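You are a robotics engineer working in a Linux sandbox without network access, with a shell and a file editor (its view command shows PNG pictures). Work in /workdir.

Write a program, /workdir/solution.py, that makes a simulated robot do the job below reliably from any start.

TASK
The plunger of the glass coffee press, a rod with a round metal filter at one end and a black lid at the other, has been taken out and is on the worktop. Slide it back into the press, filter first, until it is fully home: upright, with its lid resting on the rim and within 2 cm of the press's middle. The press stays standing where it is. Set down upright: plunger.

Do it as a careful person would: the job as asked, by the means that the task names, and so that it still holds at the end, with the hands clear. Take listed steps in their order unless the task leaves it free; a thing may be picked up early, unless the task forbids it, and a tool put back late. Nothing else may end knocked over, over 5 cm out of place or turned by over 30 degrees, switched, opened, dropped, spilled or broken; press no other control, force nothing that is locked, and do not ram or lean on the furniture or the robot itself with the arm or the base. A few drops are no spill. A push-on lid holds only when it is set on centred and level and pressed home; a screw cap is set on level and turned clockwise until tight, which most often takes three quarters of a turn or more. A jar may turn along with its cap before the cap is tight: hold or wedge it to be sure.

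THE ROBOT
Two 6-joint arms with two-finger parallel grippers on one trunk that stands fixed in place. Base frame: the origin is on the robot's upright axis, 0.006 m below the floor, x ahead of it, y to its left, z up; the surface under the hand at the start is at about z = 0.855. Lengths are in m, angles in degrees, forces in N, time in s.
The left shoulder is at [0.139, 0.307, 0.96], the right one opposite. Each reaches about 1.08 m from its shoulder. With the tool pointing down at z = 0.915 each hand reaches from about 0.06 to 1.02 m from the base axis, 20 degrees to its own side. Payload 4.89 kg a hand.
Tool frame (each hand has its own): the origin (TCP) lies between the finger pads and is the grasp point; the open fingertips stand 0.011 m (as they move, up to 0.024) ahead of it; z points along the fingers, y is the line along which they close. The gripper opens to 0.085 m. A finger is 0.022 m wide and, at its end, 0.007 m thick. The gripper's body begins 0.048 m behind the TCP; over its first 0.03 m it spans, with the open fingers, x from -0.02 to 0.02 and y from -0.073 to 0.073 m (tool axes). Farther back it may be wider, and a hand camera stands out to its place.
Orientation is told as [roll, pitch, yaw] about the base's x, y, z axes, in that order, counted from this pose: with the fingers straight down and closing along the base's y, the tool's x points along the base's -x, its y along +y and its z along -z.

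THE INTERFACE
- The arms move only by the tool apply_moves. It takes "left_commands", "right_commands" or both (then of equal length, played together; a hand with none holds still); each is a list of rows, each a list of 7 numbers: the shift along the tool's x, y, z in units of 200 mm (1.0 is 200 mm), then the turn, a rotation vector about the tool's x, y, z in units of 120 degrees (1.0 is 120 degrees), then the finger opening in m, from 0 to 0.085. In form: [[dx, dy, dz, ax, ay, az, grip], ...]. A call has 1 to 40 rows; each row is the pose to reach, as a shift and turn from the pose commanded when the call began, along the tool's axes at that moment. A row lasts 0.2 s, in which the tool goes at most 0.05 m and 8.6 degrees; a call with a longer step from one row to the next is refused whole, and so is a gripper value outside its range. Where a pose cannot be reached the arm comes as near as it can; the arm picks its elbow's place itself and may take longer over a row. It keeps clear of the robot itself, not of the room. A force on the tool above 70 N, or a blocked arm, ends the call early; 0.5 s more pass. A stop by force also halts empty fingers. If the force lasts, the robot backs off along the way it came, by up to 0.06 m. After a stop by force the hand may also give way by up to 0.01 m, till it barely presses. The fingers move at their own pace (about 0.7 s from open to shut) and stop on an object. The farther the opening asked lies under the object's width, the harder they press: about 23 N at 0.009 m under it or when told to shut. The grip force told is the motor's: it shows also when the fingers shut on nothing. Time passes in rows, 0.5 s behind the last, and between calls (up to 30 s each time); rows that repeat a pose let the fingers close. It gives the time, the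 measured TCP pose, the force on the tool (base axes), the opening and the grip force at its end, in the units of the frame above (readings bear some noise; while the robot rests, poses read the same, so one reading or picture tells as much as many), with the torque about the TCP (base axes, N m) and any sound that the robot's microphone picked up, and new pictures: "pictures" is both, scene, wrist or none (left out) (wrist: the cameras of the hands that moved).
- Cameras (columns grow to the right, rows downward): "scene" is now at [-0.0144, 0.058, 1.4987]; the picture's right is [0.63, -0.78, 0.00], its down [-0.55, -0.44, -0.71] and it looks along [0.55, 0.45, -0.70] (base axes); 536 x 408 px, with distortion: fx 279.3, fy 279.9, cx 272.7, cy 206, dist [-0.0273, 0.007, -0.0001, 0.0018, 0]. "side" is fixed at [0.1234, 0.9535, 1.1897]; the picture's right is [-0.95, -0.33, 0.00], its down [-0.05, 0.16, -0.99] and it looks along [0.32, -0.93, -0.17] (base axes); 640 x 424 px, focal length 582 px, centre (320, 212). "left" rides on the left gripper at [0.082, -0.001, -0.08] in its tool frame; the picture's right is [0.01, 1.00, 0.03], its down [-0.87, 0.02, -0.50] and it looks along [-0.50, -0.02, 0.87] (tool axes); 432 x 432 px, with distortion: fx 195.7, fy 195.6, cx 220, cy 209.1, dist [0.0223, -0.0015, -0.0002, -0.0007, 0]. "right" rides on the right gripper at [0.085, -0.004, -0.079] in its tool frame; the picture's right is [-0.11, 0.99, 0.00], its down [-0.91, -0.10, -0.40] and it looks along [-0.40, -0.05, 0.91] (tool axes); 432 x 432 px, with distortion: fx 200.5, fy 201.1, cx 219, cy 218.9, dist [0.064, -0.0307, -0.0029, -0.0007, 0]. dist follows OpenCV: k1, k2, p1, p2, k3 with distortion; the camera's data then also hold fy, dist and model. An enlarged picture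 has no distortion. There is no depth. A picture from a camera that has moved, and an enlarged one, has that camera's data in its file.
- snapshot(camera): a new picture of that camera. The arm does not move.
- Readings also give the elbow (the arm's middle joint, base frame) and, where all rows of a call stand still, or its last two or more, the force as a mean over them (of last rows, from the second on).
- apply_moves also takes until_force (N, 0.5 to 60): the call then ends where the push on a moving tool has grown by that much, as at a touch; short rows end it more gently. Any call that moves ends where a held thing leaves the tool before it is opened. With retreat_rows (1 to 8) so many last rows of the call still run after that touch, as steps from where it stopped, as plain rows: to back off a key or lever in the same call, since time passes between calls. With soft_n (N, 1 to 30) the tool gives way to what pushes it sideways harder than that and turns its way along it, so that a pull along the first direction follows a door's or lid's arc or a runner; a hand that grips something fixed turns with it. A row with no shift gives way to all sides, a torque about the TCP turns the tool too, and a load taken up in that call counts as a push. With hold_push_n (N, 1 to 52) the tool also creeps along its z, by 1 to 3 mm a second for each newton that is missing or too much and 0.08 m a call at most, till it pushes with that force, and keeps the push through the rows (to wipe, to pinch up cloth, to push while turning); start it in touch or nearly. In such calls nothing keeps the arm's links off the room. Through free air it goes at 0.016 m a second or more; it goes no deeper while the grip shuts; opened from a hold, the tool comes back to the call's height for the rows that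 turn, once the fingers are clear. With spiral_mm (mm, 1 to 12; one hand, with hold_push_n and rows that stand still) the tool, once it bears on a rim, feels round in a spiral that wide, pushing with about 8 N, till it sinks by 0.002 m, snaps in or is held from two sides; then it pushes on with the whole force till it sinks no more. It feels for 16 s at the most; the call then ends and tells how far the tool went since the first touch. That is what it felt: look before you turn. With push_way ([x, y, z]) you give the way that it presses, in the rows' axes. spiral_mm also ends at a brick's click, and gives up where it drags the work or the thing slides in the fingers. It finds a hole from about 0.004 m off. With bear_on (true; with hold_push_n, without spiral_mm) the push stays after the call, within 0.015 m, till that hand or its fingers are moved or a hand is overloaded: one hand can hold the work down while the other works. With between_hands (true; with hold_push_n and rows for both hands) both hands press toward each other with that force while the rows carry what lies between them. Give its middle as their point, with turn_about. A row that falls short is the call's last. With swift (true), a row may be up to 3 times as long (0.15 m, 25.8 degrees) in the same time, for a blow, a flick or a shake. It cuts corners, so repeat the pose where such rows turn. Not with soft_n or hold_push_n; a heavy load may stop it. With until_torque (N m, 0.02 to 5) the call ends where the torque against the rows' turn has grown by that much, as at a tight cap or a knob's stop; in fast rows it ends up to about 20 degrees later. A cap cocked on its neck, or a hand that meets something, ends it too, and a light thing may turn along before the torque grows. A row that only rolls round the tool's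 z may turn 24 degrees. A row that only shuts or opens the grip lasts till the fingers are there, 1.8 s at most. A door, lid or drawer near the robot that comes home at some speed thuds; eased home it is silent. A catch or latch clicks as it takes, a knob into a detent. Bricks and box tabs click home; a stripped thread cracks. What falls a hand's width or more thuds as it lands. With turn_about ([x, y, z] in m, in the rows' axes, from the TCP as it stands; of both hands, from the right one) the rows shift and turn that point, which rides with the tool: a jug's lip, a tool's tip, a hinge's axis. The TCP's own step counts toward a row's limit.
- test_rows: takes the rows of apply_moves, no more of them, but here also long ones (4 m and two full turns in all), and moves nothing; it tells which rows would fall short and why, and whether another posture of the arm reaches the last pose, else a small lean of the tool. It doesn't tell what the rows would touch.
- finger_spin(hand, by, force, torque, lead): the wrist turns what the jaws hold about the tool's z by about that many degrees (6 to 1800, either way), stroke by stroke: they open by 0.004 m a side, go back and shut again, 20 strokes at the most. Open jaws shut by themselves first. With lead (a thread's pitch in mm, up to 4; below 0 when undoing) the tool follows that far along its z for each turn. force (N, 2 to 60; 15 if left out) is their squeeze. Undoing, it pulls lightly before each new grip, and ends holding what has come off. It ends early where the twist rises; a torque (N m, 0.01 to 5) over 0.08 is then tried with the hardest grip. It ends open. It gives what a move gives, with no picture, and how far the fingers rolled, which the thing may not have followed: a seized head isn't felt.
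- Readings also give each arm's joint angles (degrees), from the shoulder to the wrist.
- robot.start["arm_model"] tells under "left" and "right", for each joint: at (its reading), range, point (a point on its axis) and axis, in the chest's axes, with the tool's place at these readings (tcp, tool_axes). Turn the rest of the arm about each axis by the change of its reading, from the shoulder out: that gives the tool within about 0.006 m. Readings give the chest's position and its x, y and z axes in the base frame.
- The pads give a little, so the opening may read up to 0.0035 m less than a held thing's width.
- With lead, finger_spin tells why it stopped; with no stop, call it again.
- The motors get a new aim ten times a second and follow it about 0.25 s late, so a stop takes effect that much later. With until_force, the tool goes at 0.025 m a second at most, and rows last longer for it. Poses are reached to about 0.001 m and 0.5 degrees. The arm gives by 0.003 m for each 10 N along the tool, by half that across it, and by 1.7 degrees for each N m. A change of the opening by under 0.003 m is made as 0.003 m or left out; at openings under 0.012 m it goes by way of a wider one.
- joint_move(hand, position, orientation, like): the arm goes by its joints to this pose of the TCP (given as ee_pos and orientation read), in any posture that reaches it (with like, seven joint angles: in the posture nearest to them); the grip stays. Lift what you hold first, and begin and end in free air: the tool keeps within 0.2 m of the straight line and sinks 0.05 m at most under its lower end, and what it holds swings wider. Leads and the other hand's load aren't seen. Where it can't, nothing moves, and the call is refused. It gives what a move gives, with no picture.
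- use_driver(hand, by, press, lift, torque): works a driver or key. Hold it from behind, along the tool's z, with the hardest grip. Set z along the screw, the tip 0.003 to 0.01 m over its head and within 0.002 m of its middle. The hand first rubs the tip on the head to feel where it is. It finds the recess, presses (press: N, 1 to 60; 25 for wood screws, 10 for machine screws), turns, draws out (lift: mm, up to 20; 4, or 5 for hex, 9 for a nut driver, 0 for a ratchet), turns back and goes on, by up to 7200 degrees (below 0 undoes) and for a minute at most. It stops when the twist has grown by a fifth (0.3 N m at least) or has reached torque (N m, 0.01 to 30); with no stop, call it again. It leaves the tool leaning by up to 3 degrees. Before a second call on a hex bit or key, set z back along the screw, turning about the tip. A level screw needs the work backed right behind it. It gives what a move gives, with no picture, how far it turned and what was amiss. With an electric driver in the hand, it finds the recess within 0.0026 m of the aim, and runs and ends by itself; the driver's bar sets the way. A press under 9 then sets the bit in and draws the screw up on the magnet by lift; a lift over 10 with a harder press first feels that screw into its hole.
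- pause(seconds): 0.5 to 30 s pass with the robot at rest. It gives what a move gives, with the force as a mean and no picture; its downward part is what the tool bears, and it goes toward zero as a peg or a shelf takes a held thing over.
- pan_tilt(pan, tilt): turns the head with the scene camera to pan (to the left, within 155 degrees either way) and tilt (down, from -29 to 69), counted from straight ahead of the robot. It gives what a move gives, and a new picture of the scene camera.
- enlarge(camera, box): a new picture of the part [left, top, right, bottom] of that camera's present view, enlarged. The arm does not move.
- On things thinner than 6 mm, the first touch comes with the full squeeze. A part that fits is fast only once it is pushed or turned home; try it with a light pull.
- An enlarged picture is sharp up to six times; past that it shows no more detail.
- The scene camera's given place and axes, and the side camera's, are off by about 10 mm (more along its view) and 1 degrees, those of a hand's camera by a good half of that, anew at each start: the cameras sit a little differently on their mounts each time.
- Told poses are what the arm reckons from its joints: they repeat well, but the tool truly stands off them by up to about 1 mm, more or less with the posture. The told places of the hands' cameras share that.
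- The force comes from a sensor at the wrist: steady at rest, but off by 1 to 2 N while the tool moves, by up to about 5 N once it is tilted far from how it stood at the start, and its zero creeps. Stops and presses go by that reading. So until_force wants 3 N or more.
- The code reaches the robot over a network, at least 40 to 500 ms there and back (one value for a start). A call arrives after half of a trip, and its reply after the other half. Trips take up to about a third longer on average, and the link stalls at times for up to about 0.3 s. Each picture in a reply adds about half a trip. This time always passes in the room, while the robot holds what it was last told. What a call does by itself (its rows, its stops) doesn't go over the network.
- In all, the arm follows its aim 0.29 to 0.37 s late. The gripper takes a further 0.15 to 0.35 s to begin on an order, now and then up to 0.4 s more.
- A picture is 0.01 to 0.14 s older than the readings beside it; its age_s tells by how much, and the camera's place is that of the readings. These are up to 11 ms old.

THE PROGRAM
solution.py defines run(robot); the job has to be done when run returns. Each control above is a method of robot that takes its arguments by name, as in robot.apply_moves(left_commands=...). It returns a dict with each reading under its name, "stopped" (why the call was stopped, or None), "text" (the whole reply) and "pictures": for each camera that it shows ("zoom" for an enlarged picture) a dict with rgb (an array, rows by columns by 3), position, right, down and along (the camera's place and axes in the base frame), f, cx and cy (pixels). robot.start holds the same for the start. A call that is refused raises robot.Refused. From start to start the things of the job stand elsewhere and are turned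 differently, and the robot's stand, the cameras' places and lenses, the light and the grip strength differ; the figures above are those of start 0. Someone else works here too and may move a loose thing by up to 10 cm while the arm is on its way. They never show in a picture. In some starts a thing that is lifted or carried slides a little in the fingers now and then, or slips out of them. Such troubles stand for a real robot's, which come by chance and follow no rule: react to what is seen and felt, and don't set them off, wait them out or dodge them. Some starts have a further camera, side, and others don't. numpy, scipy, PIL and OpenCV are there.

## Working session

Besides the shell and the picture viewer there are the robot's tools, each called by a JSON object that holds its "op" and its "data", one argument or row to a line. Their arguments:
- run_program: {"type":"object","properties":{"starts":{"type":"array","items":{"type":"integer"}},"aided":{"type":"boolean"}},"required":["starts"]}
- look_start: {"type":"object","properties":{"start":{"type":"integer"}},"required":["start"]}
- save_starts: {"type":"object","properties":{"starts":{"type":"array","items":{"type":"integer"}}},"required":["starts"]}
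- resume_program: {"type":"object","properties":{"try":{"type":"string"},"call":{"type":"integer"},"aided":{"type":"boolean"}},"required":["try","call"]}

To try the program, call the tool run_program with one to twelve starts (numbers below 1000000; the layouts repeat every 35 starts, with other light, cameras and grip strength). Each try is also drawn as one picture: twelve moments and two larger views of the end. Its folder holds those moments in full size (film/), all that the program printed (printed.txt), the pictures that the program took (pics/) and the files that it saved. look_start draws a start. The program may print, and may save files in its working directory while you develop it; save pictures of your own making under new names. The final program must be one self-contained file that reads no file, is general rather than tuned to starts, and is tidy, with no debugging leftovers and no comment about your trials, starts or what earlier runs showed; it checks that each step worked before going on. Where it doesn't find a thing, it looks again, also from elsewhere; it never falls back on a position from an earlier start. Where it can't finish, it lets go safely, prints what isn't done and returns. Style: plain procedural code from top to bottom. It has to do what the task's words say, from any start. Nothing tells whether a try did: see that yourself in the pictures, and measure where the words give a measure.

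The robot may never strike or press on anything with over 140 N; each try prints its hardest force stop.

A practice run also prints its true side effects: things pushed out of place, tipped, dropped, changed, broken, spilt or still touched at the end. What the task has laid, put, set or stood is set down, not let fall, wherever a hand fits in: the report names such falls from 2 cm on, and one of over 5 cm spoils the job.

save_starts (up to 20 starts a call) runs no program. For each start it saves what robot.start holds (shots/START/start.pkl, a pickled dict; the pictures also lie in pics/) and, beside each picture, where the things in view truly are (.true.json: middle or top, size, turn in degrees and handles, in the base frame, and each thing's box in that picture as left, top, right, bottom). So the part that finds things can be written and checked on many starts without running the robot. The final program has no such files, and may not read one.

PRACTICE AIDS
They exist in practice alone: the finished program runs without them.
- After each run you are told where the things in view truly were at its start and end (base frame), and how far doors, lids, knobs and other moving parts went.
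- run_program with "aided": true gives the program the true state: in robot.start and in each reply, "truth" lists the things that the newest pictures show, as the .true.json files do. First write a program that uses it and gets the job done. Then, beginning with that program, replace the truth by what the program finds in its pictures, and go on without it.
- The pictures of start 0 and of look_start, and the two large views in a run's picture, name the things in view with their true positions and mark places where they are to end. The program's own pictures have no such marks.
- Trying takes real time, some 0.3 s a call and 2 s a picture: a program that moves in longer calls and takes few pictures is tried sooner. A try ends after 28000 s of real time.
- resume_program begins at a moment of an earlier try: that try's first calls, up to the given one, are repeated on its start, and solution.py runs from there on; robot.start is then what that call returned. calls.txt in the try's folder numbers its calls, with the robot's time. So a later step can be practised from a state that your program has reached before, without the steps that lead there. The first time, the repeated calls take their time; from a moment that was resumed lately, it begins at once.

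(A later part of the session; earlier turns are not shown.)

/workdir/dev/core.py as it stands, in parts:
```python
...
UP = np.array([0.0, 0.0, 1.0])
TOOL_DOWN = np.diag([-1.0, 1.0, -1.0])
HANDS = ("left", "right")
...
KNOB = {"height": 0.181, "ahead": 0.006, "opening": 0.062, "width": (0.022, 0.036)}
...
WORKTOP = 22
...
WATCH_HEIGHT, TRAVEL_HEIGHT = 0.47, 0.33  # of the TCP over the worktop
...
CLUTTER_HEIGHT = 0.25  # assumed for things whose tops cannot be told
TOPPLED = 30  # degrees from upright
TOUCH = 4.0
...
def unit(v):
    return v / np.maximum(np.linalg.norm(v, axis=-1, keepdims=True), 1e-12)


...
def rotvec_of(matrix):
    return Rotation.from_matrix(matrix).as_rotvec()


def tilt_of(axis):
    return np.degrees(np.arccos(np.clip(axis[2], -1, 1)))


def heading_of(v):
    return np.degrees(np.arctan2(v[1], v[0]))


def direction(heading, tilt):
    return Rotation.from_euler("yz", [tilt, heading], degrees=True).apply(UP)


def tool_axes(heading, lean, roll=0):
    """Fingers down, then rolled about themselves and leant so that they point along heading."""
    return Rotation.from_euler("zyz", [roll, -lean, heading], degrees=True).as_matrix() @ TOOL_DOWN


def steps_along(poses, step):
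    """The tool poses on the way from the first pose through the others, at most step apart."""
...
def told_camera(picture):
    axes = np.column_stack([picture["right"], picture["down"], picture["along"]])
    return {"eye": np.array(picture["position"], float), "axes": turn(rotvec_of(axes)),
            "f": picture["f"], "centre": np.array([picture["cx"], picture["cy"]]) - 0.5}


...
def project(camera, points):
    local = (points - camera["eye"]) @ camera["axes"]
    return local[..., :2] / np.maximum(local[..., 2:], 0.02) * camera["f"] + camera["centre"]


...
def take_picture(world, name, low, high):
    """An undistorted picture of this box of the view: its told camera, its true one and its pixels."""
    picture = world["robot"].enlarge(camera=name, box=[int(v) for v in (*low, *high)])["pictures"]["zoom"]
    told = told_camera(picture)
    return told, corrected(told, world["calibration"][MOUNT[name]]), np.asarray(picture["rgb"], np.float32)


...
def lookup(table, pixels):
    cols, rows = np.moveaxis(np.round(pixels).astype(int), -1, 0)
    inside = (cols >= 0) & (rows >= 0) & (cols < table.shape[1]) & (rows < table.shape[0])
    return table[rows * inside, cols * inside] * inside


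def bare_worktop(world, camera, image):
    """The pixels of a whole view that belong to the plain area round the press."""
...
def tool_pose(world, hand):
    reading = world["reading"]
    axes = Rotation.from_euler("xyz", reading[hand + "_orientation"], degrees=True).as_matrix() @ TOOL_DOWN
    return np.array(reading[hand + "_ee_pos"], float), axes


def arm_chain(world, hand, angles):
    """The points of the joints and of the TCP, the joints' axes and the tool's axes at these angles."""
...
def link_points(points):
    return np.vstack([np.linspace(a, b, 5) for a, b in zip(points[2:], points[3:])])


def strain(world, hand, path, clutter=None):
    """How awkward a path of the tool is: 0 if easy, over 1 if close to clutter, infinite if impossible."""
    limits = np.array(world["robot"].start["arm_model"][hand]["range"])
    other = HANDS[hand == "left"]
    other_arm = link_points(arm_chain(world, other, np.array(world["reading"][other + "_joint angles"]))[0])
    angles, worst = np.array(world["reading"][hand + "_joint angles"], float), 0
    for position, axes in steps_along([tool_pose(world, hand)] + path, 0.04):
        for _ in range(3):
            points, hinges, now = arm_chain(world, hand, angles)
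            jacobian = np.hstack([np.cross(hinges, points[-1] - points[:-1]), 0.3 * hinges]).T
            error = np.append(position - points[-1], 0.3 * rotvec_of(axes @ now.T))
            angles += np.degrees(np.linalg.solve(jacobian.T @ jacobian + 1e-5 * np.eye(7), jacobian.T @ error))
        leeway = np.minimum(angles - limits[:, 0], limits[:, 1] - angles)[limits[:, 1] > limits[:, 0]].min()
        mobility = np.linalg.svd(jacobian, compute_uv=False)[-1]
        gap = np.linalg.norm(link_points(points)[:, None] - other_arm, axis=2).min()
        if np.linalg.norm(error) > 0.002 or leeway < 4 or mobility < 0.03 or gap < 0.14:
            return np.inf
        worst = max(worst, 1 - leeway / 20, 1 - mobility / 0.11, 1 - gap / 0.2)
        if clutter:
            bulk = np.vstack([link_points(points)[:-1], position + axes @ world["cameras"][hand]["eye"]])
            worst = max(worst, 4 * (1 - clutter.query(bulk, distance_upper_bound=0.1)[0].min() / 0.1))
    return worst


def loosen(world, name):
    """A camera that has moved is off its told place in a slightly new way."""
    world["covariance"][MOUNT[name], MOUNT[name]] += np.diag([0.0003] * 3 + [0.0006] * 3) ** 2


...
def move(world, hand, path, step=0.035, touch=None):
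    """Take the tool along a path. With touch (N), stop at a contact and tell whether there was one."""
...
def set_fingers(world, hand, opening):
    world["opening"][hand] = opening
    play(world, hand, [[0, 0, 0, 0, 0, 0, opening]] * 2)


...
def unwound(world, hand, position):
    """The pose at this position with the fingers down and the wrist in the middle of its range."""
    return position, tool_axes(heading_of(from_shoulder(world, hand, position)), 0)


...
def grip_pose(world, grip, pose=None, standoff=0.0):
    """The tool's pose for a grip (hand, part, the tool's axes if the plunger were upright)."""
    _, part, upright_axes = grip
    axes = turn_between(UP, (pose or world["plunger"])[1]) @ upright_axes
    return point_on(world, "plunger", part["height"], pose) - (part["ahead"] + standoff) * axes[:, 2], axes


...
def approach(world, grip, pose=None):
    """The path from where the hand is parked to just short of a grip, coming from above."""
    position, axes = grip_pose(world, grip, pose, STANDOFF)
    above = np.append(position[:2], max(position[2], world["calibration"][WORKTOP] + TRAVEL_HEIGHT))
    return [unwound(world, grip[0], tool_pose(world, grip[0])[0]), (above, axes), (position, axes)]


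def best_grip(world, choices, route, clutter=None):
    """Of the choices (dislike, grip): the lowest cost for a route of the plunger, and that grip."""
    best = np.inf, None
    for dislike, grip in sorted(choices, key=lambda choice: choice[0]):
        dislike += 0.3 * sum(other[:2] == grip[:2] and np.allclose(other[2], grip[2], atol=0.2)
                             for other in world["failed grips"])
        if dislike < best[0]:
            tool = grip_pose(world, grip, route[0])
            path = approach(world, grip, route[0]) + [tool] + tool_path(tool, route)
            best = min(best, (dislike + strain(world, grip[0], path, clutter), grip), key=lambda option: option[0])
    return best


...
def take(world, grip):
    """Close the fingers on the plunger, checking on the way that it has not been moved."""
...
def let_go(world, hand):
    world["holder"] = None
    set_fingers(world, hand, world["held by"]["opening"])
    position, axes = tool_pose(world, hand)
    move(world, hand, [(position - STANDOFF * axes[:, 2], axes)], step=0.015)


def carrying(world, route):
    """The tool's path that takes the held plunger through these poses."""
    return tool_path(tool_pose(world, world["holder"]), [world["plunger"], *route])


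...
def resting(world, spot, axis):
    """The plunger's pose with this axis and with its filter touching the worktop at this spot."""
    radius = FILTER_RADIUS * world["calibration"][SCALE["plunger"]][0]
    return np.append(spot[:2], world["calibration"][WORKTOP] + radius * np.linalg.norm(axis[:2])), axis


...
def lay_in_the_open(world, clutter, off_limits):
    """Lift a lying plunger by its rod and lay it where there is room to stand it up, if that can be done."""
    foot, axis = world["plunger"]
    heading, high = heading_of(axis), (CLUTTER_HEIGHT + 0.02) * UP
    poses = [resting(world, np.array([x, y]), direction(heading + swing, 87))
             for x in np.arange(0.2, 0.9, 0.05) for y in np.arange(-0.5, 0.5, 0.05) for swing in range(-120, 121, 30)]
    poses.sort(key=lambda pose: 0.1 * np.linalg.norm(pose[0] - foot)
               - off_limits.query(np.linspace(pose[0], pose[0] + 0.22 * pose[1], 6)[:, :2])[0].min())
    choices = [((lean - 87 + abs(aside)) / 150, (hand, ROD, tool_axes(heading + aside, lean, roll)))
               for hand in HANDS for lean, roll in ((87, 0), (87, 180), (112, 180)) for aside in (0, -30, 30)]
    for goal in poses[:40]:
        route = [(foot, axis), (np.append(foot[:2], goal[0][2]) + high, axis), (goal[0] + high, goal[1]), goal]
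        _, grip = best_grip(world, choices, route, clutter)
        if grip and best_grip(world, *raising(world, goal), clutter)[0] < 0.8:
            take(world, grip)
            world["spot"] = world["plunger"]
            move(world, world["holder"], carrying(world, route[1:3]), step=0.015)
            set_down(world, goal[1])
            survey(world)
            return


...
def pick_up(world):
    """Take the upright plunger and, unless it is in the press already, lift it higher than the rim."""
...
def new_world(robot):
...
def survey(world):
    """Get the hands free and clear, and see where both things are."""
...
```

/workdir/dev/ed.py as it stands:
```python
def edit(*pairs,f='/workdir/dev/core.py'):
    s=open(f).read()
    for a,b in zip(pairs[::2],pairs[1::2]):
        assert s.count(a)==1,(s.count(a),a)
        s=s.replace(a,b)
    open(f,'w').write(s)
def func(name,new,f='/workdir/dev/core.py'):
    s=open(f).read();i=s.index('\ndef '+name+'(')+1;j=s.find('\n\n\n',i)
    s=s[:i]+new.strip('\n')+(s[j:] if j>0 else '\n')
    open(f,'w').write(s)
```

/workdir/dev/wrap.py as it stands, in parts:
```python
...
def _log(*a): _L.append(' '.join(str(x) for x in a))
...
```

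```bash
cd /workdir/dev; grep "mv.*right\|^>" ../runs/015_start2/dev.txt | cut -c1-150 | awk '!/^>/ || /====|let_go|pick_up/' | head -32; ls ../runs/015_start2; grep -n "joint" ../runs/015_start2/calls.txt | head -3; sed -n 74,76p ../runs/015_start2/calls.txt | cut -c1-300; echo; awk '/====/{f=1} f' ../runs/015_start10/dev.txt | grep -B2 "stopped" | head -8 | cut -c1-190
```

```text
   mv 17.1 right 23 [0.3803, -0.4255, 1.3513] [0.0, -29.8, 82.8] F [1.4, 0.7, 0.6] w 0.0853 0.1  
   mv 28.8 right 19 [0.5043, 0.0361, 1.0825] [0.0, -0.3, 41.9] F [0.1, -0.2, 0.6] w 0.0 61.2  
   mv 33.0 right 16 [0.5416, -0.0769, 1.0673] [0.2, 0.3, 42.0] F [-0.2, 0.8, 2.9] w 0.0 61.0  
   mv 34.9 right 4 [0.5431, -0.0775, 1.1994] [0.0, -0.1, 42.0] F [0.0, 0.7, -0.5] w 0.0 60.5  
   mv 37.4 right 2 [0.543, -0.0774, 1.1994] [0.0, -0.1, 42.0] F [-0.2, 0.6, -0.3] w 0.0848 0.1  
> ====
   mv 52.9 right 20 [0.3799, -0.4309, 1.3618] [-0.1, -30.1, 77.4] F [0.5, 0.8, 1.1] w 0.0848 0.1  
> pick_up
   mv 67.5 right 23 [0.5256, -0.1273, 1.2178] [-0.3, -24.7, 36.0] F [0.1, 0.1, 0.0] w 0.0619 0.0  
   mv 71.4 right 14 [0.5258, -0.1279, 1.1504] [0.0, -25.2, 36.3] F [0.3, 0.2, 1.0] w 0.0619 0.2  
   mv 79.6 right 22 [0.5512, -0.1067, 1.0758] [0.0, -25.2, 36.3] F [0.1, 0.8, 0.6] w 0.0619 0.0  
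   mv 84.5 right 2 [0.5511, -0.1067, 1.0761] [0.0, -25.2, 36.3] F [-0.2, 0.9, 1.0] w 0.0299 76.1  
   mv 88.4 right 14 [0.5525, -0.107, 1.2762] [0.0, -25.2, 36.3] F [-0.3, 0.6, -0.5] w 0.0299 75.7  
   mv 92.1 right 13 [0.3342, -0.1719, 1.2795] [0.1, -24.7, 36.3] F [0.5, 0.7, -1.1] w 0.0299 76.0  
   mv 99.7 right 8 [0.3343, -0.1713, 1.25] [0.0, -24.7, 36.3] F [0.2, 0.9, -0.6] w 0.0299 75.4  
   mv 103.4 right 13 [0.3349, -0.1708, 1.2253] [0.1, -24.7, 36.3] F [0.1, 0.8, -0.7] w 0.0299 75.3  
   mv 110.5 right 19 [0.3325, -0.1719, 1.1333] [0.1, -24.7, 36.3] F [0.4, 0.8, 0.0] w 0.0299 75.0  
   mv 116.2 right 1 [0.3338, -0.1711, 1.1332] [0.1, -24.7, 36.3] F [0.3, 0.4, -0.2] w 0.0299 75.4  
   mv 122.6 right 30 [0.3339, -0.1713, 1.0971] [-0.1, -24.7, 36.3] F [0.2, 1.0, 1.3] w 0.0299 75.9 stopped in row 27 (right hand): the force on the to
> let_go right
   mv 129.0 right 2 [0.3339, -0.1712, 1.0971] [0.0, -24.7, 36.3] F [0.3, 1.0, 0.6] w 0.0624 0.0  
   mv 131.3 right 6 [0.3067, -0.1907, 1.1703] [-0.1, -24.8, 36.3] F [0.4, 1.0, -0.1] w 0.0624 0.4  
   mv 134.8 right 21 [0.3778, -0.4292, 1.354] [0.0, -25.1, 37.8] F [0.1, 0.4, 0.3] w 0.0624 0.0 stopped in row 13 (right hand): the arm was blocked; t
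   mv 136.7 right 11 [0.3807, -0.4304, 1.3557] [0.1, -25.3, 41.7] F [0.7, 0.3, 0.3] w 0.0624 0.1 stopped in row 5 (right hand): the arm was blocked; t
   mv 138.4 right 11 [0.379, -0.4291, 1.3561] [0.1, -25.4, 44.6] F [0.2, 0.3, 0.4] w 0.0624 0.1 stopped in row 5 (right hand): the arm was blocked (up
   mv 140.1 right 10 [0.3794, -0.4296, 1.3561] [0.0, -25.5, 45.5] F [0.4, 0.3, 0.5] w 0.0624 0.1 stopped in row 4 (right hand): the arm was blocked (u
   mv 141.8 right 10 [0.3796, -0.4297, 1.356] [-0.1, -25.5, 45.9] F [0.4, 0.3, 0.3] w 0.0624 0.1 stopped in row 4 (right hand): the arm was blocked (u
   mv 143.4 right 10 [0.3794, -0.4298, 1.3562] [-0.2, -25.5, 46.9] F [0.7, 0.2, 0.4] w 0.0624 0.0 stopped in row 4 (right hand): the arm was blocked (
   mv 145.1 right 10 [0.3792, -0.4299, 1.356] [-0.3, -25.5, 47.9] F [0.0, 0.4, 0.5] w 0.0624 0.0 stopped in row 4 (right hand): the arm was blocked (u
   mv 146.8 right 10 [0.3791, -0.4298, 1.3563] [-0.4, -25.6, 48.3] F [0.5, 0.5, 0.6] w 0.0624 0.0 stopped in row 4 (right hand): the arm was blocked (
   mv 148.4 right 10 [0.3792, -0.4297, 1.3563] [-0.4, -25.6, 48.5] F [0.2, 0.5, 0.5] w 0.0624 0.2 stopped in row 4 (right hand): the arm was blocked (
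calls.txt
dev.txt
film
film.png
pics
pics.pkl
printed.txt
solution.py
74 129.0 s apply_moves
75 131.3 s apply_moves
76 134.8 s apply_moves

   mv 94.9 left 4 [0.7443, -0.0035, 0.9719] [30.0, -1.0, -102.7] F [0.6, 0.9, 1.1] w 0.0353 0.1  
 see 44 plunger s:X l:0.45 r:0.82 2 ok at [0.8    0.0542 0.8942] tilt 86.2 ERR foot [-1.  -0.8  0.7] top [-1.5 -0.6  2.5] [1.025 1.006 1.025 1.015 0.858]
   mv 98.6 left 22 [0.7533, -0.0087, 0.9537] [29.9, -1.0, -102.7] F [-0.3, 0.8, 0.7] w 0.0353 0.0 stopped in row 8 (left hand): the force on the tool changed by as much as was as 
--
   mv 132.3 left 4 [0.7424, -0.0085, 0.9697] [29.6, -0.9, -102.7] F [0.5, 1.2, 0.4] w 0.0353 0.7  
 see 59 plunger s:X l:0.54 r:0.78 2 ok at [0.8004 0.0549 0.8949] tilt 86.6 ERR foot [-0.6 -0.2  1.4] top [-0.7 -0.1  1.7] [1.025 1.004 1.025 1.014 0.858]
   mv 135.8 left 21 [0.7521, -0.0108, 0.9539] [29.6, -1.1, -102.6] F [0.6, 0.7, 2.9] w 0.0353 0.2 stopped in row 7 (left hand): the force on the tool changed by as much as was as 
--
```

View /workdir/runs/015_start2/film.png

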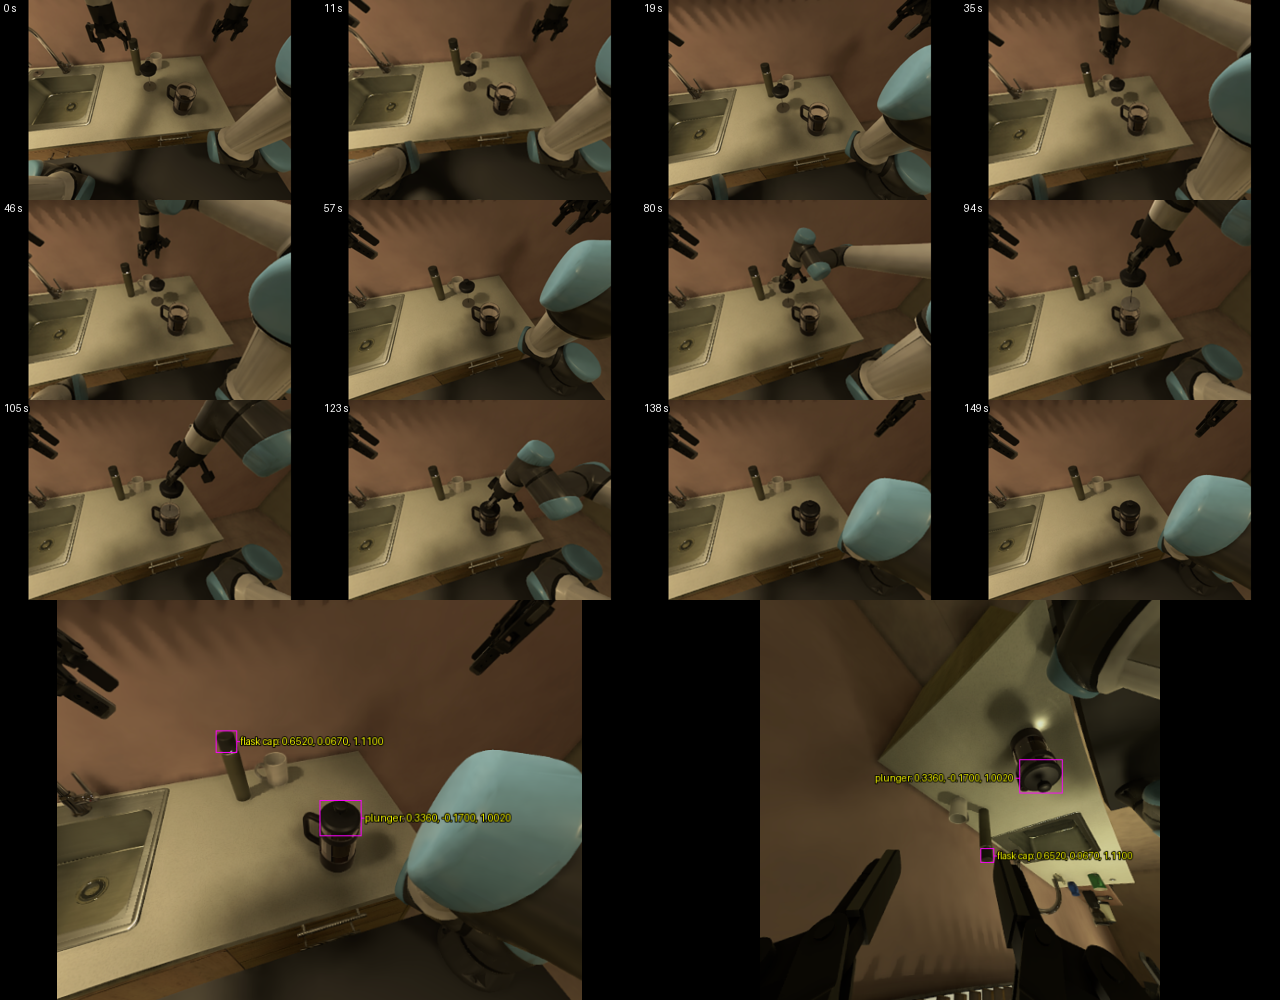

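```bash
cd /workdir/dev && cat > tsh.py <<'EOF'
import pickle,glob,numpy as np,core as C
from scipy.spatial.transform import Rotation as Ro
np.set_printoptions(suppress=True,precision=3,linewidth=200)
d=pickle.load(open('/workdir/runs/013_start2/views.pkl','rb'))
class R: start=d['start']
w=dict(d['world'],robot=R)
def ik(hand,p,o):
    a=np.array(w['reading'][hand+'_joint angles'],float);ax=Ro.from_euler('xyz',o,degrees=True).as_matrix()@C.TOOL_DOWN
    for _ in range(30):
        pts,h,now=C.arm_chain(w,hand,a);J=np.hstack([np.cross(h,pts[-1]-pts[:-1]),0.3*h]).T;e=np.append(p-pts[-1],0.3*C.rotvec_of(ax@now.T));a+=0.5*np.degrees(np.linalg.solve(J.T@J+1e-5*np.eye(7),J.T@e))
    return a.round(1),pts[1],pts[3]
for p,o in (([0.3778,-0.4292,1.354],[0,-25.1,37.8]),([0.3792,-0.4297,1.3563],[-.4,-25.6,48.5]),([0.3799,-0.4309,1.3618],[0,-30,77.4]),([0.3803,-0.4255,1.3513],[0,-29.8,82.8])): print(ik('right',np.array(p),o))
print('watch poses')
for f in sorted(glob.glob('/workdir/runs/013_*/views.pkl')):
    d=pickle.load(open(f,'rb'))
    class R:
        start=d['start']
        def enlarge(camera,box): return {'pictures':{'zoom':d['pics'][camera]}}
    w=dict(d['world'],robot=R);z=w['calibration'][22]
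    _,cam,im=C.take_picture(w,'scene',(0,0),(1,1));m=C.bare_worktop(w,cam,im);xs=np.arange(0.1,0.8,0.005)
    fr=[xs[(C.lookup(m,C.project(cam,np.column_stack([xs,xs*0+y,xs*0+z])))>0).argmax()] for y in (-0.15,0.2)]
    print(f.split('/')[-2],'z %.3f'%z,'front',np.array(fr),*[(np.array(w['reading'][h+'_joint angles'][:2]),C.arm_chain(w,h,np.array(w['reading'][h+'_joint angles']))[0][1][0].round(3).item()) for h in C.HANDS])
q=np.array([[s['left_joint angles'][0],s['right_joint angles'][0]] for s in (pickle.load(open(f,'rb')) for f in glob.glob('/workdir/shots/*/start.pkl'))]);print('starts',np.percentile(q,[0,10,50,90,100],axis=0).T)
EOF
python tsh.py
```

```text
(array([-49.8, -28.6,   0. ,  81.2,  53.8,  64.9, -87.3]), array([ 0.165, -0.331,  0.96 ]), array([-0.066, -0.26 ,  1.333]))
(array([-49.9, -25.7,   0. ,  78.4,  49.1,  64.6, -99.1]), array([ 0.166, -0.331,  0.96 ]), array([-0.054, -0.274,  1.343]))
(array([ -48.5,  -16. ,    0. ,   69.2,   34.5,   66.1, -129.8]), array([ 0.163, -0.328,  0.96 ]), array([-0.013, -0.328,  1.369]))
(array([ -46.2,  -15.5,    0. ,   70.3,   35. ,   67.3, -133.1]), array([ 0.16 , -0.324,  0.96 ]), array([-0.013, -0.333,  1.37 ]))
watch poses
013_start1 z 0.866 front [0.725 0.685] (array([-19.5, -10.8]), 0.106) (array([-19.8, -10.9]), 0.107)
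013_start10 z 0.858 front [0.545 0.575] (array([-19.2,  -5.7]), 0.105) (array([-15.3,  -6. ]), 0.096)
013_start18 z 0.855 front [0.265 0.28 ] (array([-45.1, -23.4]), 0.158) (array([-17.9, -26.8]), 0.103)
013_start2 z 0.882 front [0.205 0.205] (array([-18.3, -21. ]), 0.103) (array([-46.5, -15.6]), 0.16)
013_start20 z 0.859 front [0.265 0.255] (array([-61.1, -10. ]), 0.181) (array([  2.8, -21.8]), 0.053)
013_start22 z 0.887 front [0.205 0.225] (array([-55.1, -10.9]), 0.173) (array([-25.8, -21.3]), 0.12)
013_start27 z 0.851 front [0.295 0.27 ] (array([-34.4, -25.3]), 0.138) (array([-46.1, -22.2]), 0.159)
013_start29 z 0.897 front [0.3  0.27] (array([-58. ,  -3.4]), 0.177) (array([-22.7, -17.4]), 0.113)
013_start3 z 0.878 front [0.285 0.275] (array([-38. , -19.6]), 0.145) (array([-29.2, -21.4]), 0.127)
013_start31 z 0.875 front [0.29  0.265] (array([-66.1,  -1.9]), 0.186) (array([ -3.2, -22.3]), 0.067)
013_start8 z 0.870 front [0.24  0.225] (array([-56. ,  -9.7]), 0.174) (array([  0. , -19.1]), 0.06)
013_start9 z 0.836 front [0.265 0.285] (array([-44. , -22.3]), 0.156) (array([-41.9, -23.4]), 0.152)
starts [[-35.1  -26.89   3.7   22.72  43.3 ]
 [-40.7  -13.93   7.85  32.87  43.4 ]]
```

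```bash
cd /workdir/dev && python - <<'EOF'
from ed import *
edit('''TOPPLED = 30''','''SHOULDER_SWING = -36  # farther outward, the housing of the shoulder can meet the worktop's edge
TOPPLED = 30''',
'''    limits = np.array(world["robot"].start["arm_model"][hand]["range"])
    other =''','''    other =''',
'''_joint angles"], float), 0
''','''_joint angles"], float), 0
    limits = np.array(world["robot"].start["arm_model"][hand]["range"])
    limits[0, 0] = min(SHOULDER_SWING, angles[0] - 5)
''','''(lean - 87 + abs(aside)) / 150''','''(lean - 87 + abs(aside)) / 40''','dislike += 0.3 * sum','dislike += 0.4 * sum')
func('watch','''
def park(world, hand, y, target):
    """Take a hand high up, as near to this y as it safely goes, with its camera towards the target."""
    position, axes = tool_pose(world, hand)
    worktop = world["calibration"][WORKTOP]
    raised = np.append(position[:2], max(position[2], worktop + TRAVEL_HEIGHT)), axes
    for inward in np.arange(0, 0.35, 0.05):
        for x in np.clip(target[0] - 0.12, [0.38, 0.5], 0.55):
            post = np.array([x, y - np.sign(y) * inward, worktop + WATCH_HEIGHT])
            sideways = np.array([0, -0.1 if hand == "left" else 0.1, 0])
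            aimed = post, tool_axes(heading_of(target - post + sideways), 30)
            for via in ([], [(post, axes)], [unwound(world, hand, post)]):
                if strain(world, hand, [raised, *via, aimed]) < np.inf:
                    move(world, hand, [raised, *via, aimed])
                    return
    move(world, hand, [raised])


def watch(world, spots):
    """Park the hands on either side of these spots, with all cameras looking at them."""
    middle = np.mean(spots, 0)
    sides = [("left", max(spot[1] for spot in spots) + 0.26), ("right", min(spot[1] for spot in spots) - 0.26)]
    if sides[0][1] < tool_pose(world, "left")[0][1]:
        sides.reverse()
    for hand, y in sides:
        park(world, hand, np.clip(y, -0.45, 0.45), middle)
    gaze = unit(middle + 0.15 * UP - world["cameras"]["scene"]["eye"])
    reply = world["robot"].pan_tilt(pan=float(heading_of(gaze)), tilt=float(min(tilt_of(gaze) - 90, 68)))
    world["cameras"]["scene"] = told_camera(reply["pictures"]["scene"])
    loosen(world, "scene")
''')
EOF
cat > pre.py <<'EOF'

_DIRS={}
def _pre(rb):
    w=new_world(rb);survey(w);f=w['plunger'][0]
    hd=min(_DIRS.items(),key=lambda kv:np.linalg.norm(np.array(kv[0])-f[:2]))[1]
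    route=[w['plunger']]+[(resting(w,f,direction(hd,t))[0]+0.004*UP,direction(hd,t)) for t in (0,12,24,38)]
    ch=[(l/100+r/600,(h,KNOB,tool_axes(hd,l,r))) for h in HANDS for l in (25,35,45,55,65) for r in (0,180)]
    g=best_grip(w,ch,route)[1];take(w,g);move(w,g[0],carrying(w,route[1:]),step=0.012);let_go(w,g[0]);set_fingers(w,g[0],0.085)
    watch(w,[w['press'][0],f])
    r=rb.apply_moves(left_commands=[[0,0,0,0,0,0,0.085]]*2,right_commands=[[0,0,0,0,0,0,0.085]]*2,pictures='both')
    rb.start=dict(rb.start,**r);_log('> ====')
EOF
cat > tkin.py <<'EOF'
"""offline kinematic dry run of parking / picking / parking over all saved starts"""
import pickle,glob,json,numpy as np,core as C
from scipy.spatial.transform import Rotation as Ro
from multiprocessing import Pool
def mv(w,hand,path,step=0,touch=None):
    a=np.array(w['reading'][hand+'_joint angles'],float);o=C.HANDS[hand=='left'];oa=C.link_points(C.arm_chain(w,o,np.array(w['reading'][o+'_joint angles']))[0])
    for p,ax in C.steps_along([C.tool_pose(w,hand)]+path,0.04):
        for _ in range(4):
            pts,h,now=C.arm_chain(w,hand,a);J=np.hstack([np.cross(h,pts[-1]-pts[:-1]),0.3*h]).T;e=np.append(p-pts[-1],0.3*C.rotvec_of(ax@now.T));a+=np.degrees(np.linalg.solve(J.T@J+1e-5*np.eye(7),J.T@e))
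        w['q']=min(w['q'],a[0]);w['gap']=min(w['gap'],np.linalg.norm(C.link_points(pts)[:,None]-oa,axis=2).min())
        for t in w['ob']:
            for q,r in [(p+ax@np.array(o_),r) for o_,r in(((0,.045,-.06),.022),((0,-.045,-.06),.022),((0,0,-.11),.04),((0,0,-.24),.06),((.085,0,-.09),.025))]+([(p-0.19*C.UP,.04)] if w.get('carry') else []):
                c=np.hypot(max(np.linalg.norm((q-t['centre'])[:2])-min(t['size'][:2])/2,0),max(q[2]+(.03 if r==.04 else 0)-t['centre'][2]-t['size'][2]/2,0))-r
                w['cl']=min(w['cl'],(c,t['name']))
    if len(path)==1 and step==0: w['note']+=' NOPARK-'+hand
    w['reading'].update({hand+'_joint angles':a,hand+'_ee_pos':p,hand+'_orientation':Ro.from_matrix(ax@C.TOOL_DOWN.T).as_euler('xyz',degrees=True)})
C.move=mv
def tk(w,g):
    w['g']=g;mv(w,g[0],C.approach(w,g)+[C.grip_pose(w,g)]);w['holder']=g[0]
C.take=tk
def do(f):
    class R:
        start=pickle.load(open(f,'rb'))
        def pan_tilt(**k): return R.start
    T=[]
    for j in glob.glob(f.replace('start.pkl','pics/*.true.json')):
        x=json.load(open(j));T+=x if isinstance(x,list) else next(v for v in x.values() if isinstance(v,list))
    pl=next(t for t in T if t['name']=='plunger');pr=next(t for t in T if t['name']=='coffee press');z=pr['foot_top_z'][0]
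    w=C.new_world(R);w['calibration'][22]=z;w['plunger']=np.array([*pl['centre'][:2],z]),C.UP;w['press']=np.array([*pr['centre'][:2],z]),C.UP
    w.update(q=99,gap=9,note='',cl=(9,''),ob=[t for t in T if t.get('centre') and t.get('size') and t['centre'][2]>z and t['name'] not in('plunger','coffee press')])
    C.watch(w,[w['press'][0],w['plunger'][0]]);posts=[C.tool_pose(w,h)[0][:2].round(2) for h in C.HANDS]
    C.pick_up(w);g=w['g'];w['carry']=1;mv(w,g[0],[C.grip_pose(w,g,(w['press'][0]+0.195*C.UP,C.UP))],1);w['carry']=0
    mv(w,g[0],[C.grip_pose(w,g,w['press']),C.grip_pose(w,g,w['press'],0.08)]);C.watch(w,[w['press'][0]]*2)
    return f.split('/')[-2],np.round(pl['centre'][:2],2),np.round(pr['centre'][:2],2),*posts,g[0],int(round(C.tilt_of(-g[2][:,2]))),'q%.0f'%w['q'],'gap%.2f'%w['gap'],'cl%.3f %s'%w['cl'] if w['cl'][0]<0.06 else '',w['note']
with Pool(2) as p:
    for r in p.map(do,sorted(glob.glob('/workdir/shots/*/start.pkl'),key=lambda f:int(f.split('/')[-2]))): print(*r)
EOF
OMP_NUM_THREADS=1 python tkin.py
```

```text
0 [0.56 0.35] [0.41 0.11] [0.5  0.45] [ 0.38 -0.15] right 45 q-35 gap0.15  
1 [0.84 0.08] [ 0.89 -0.07] [0.55 0.34] [ 0.55 -0.33] right 55 q-21 gap0.36  
2 [ 0.52 -0.  ] [ 0.35 -0.15] [0.38 0.26] [ 0.5  -0.41] left 25 q-30 gap0.29  
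3 [0.47 0.11] [ 0.57 -0.07] [0.5  0.37] [ 0.4  -0.33] left 25 q-30 gap0.32  
4 [0.31 0.12] [ 0.4  -0.08] [0.5  0.38] [ 0.38 -0.34] left 25 q-32 gap0.28  
5 [0.56 0.14] [ 0.56 -0.14] [0.5 0.4] [ 0.5 -0.4] right 25 q-31 gap0.28  
6 [0.32 0.07] [ 0.5  -0.17] [0.38 0.33] [ 0.5  -0.38] right 25 q-30 gap0.28  
7 [ 0.29 -0.1 ] [ 0.53 -0.29] [0.38 0.16] [ 0.5 -0.4] left 35 q-31 gap0.14  
8 [0.44 0.25] [0.42 0.1 ] [0.5 0.4] [ 0.38 -0.16] right 25 q-30 gap0.18  
9 [0.57 0.15] [ 0.46 -0.1 ] [0.5  0.41] [ 0.5  -0.36] right 25 q-31 gap0.28  
10 [0.8  0.05] [ 0.65 -0.07] [0.55 0.31] [ 0.55 -0.33] left 35 q-22 gap0.29  
11 [0.36 0.14] [ 0.45 -0.12] [0.5 0.4] [ 0.5  -0.38] right 25 q-28 gap0.29  
12 [0.56 0.24] [0.32 0.17] [0.5 0.4] [ 0.38 -0.09] right 35 q-30 gap0.20  
13 [0.56 0.16] [ 0.32 -0.05] [0.5  0.42] [ 0.38 -0.31] right 25 q-32 gap0.28  
14 [0.53 0.16] [ 0.43 -0.08] [0.5  0.37] [ 0.5  -0.34] right 25 q-27 gap0.23  
15 [0.59 0.04] [ 0.41 -0.12] [0.38 0.3 ] [ 0.5  -0.38] left 25 q-28 gap0.29  
16 [0.28 0.04] [ 0.45 -0.1 ] [0.38 0.3 ] [ 0.5  -0.36] left 25 q-25 gap0.28  
17 [0.41 0.04] [ 0.37 -0.14] [0.38 0.3 ] [ 0.5 -0.4] left 25 q-28 gap0.30  
18 [0.59 0.14] [0.41 0.02] [0.5 0.4] [ 0.38 -0.24] right 25 q-30 gap0.29  
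20 [0.51 0.29] [0.42 0.08] [0.5 0.4] [ 0.38 -0.18] right 35 q-32 gap0.14  
21 [0.56 0.16] [ 0.45 -0.07] [0.5  0.37] [ 0.5  -0.33] right 25 q-26 gap0.23  
22 [0.62 0.24] [ 0.4  -0.04] [0.5 0.4] [ 0.39 -0.3 ] right 35 q-30 gap0.21  
23 [0.34 0.02] [ 0.43 -0.15] [0.38 0.28] [ 0.5  -0.41] left 25 q-29 gap0.29  
24 [0.54 0.37] [0.61 0.08] [0.5 0.4] [ 0.45 -0.18] left 25 q-32 gap0.30  
25 [0.48 0.17] [ 0.43 -0.08] [0.5  0.38] [ 0.5  -0.34] right 25 q-27 gap0.23  
26 [0.49 0.16] [ 0.49 -0.09] [0.5  0.37] [ 0.5  -0.35] right 25 q-27 gap0.23  
27 [0.52 0.08] [ 0.44 -0.14] [0.5  0.34] [ 0.5 -0.4] left 25 q-30 gap0.28  
28 [0.31 0.02] [ 0.36 -0.2 ] [0.38 0.28] [ 0.5 -0.4] left 25 q-32 gap0.27  
29 [0.49 0.28] [ 0.4  -0.04] [0.5 0.4] [ 0.38 -0.3 ] right 25 q-30 gap0.15  
30 [ 0.56 -0.03] [ 0.43 -0.25] [0.38 0.23] [ 0.5 -0.4] left 25 q-30 gap0.19  
31 [0.52 0.38] [0.48 0.06] [0.5 0.4] [ 0.38 -0.2 ] left 25 q-31 gap0.28  
32 [0.54 0.21] [ 0.31 -0.03] [0.5 0.4] [ 0.38 -0.29] right 25 q-29 gap0.22  
33 [0.3  0.12] [ 0.45 -0.11] [0.5  0.38] [ 0.5  -0.37] right 25 q-26 gap0.27  
34 [ 0.38 -0.01] [ 0.55 -0.1 ] [0.38 0.25] [ 0.5  -0.36] left 25 q-26 gap0.28  
35 [0.56 0.35] [0.37 0.16] [0.5  0.45] [ 0.38 -0.1 ] right 45 q-35 gap0.15  Traceback (most recent call last):
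  File "/workdir/dev/tkin.py", line 36, in <module>
    for r in p.map(do,sorted(glob.glob('/workdir/shots/*/start.pkl'),key=lambda f:int(f.split('/')[-2]))): print(*r)
                                                                                                           ~~~~~^^^^
TypeError: print() argument after * must be an iterable, not NoneType
```

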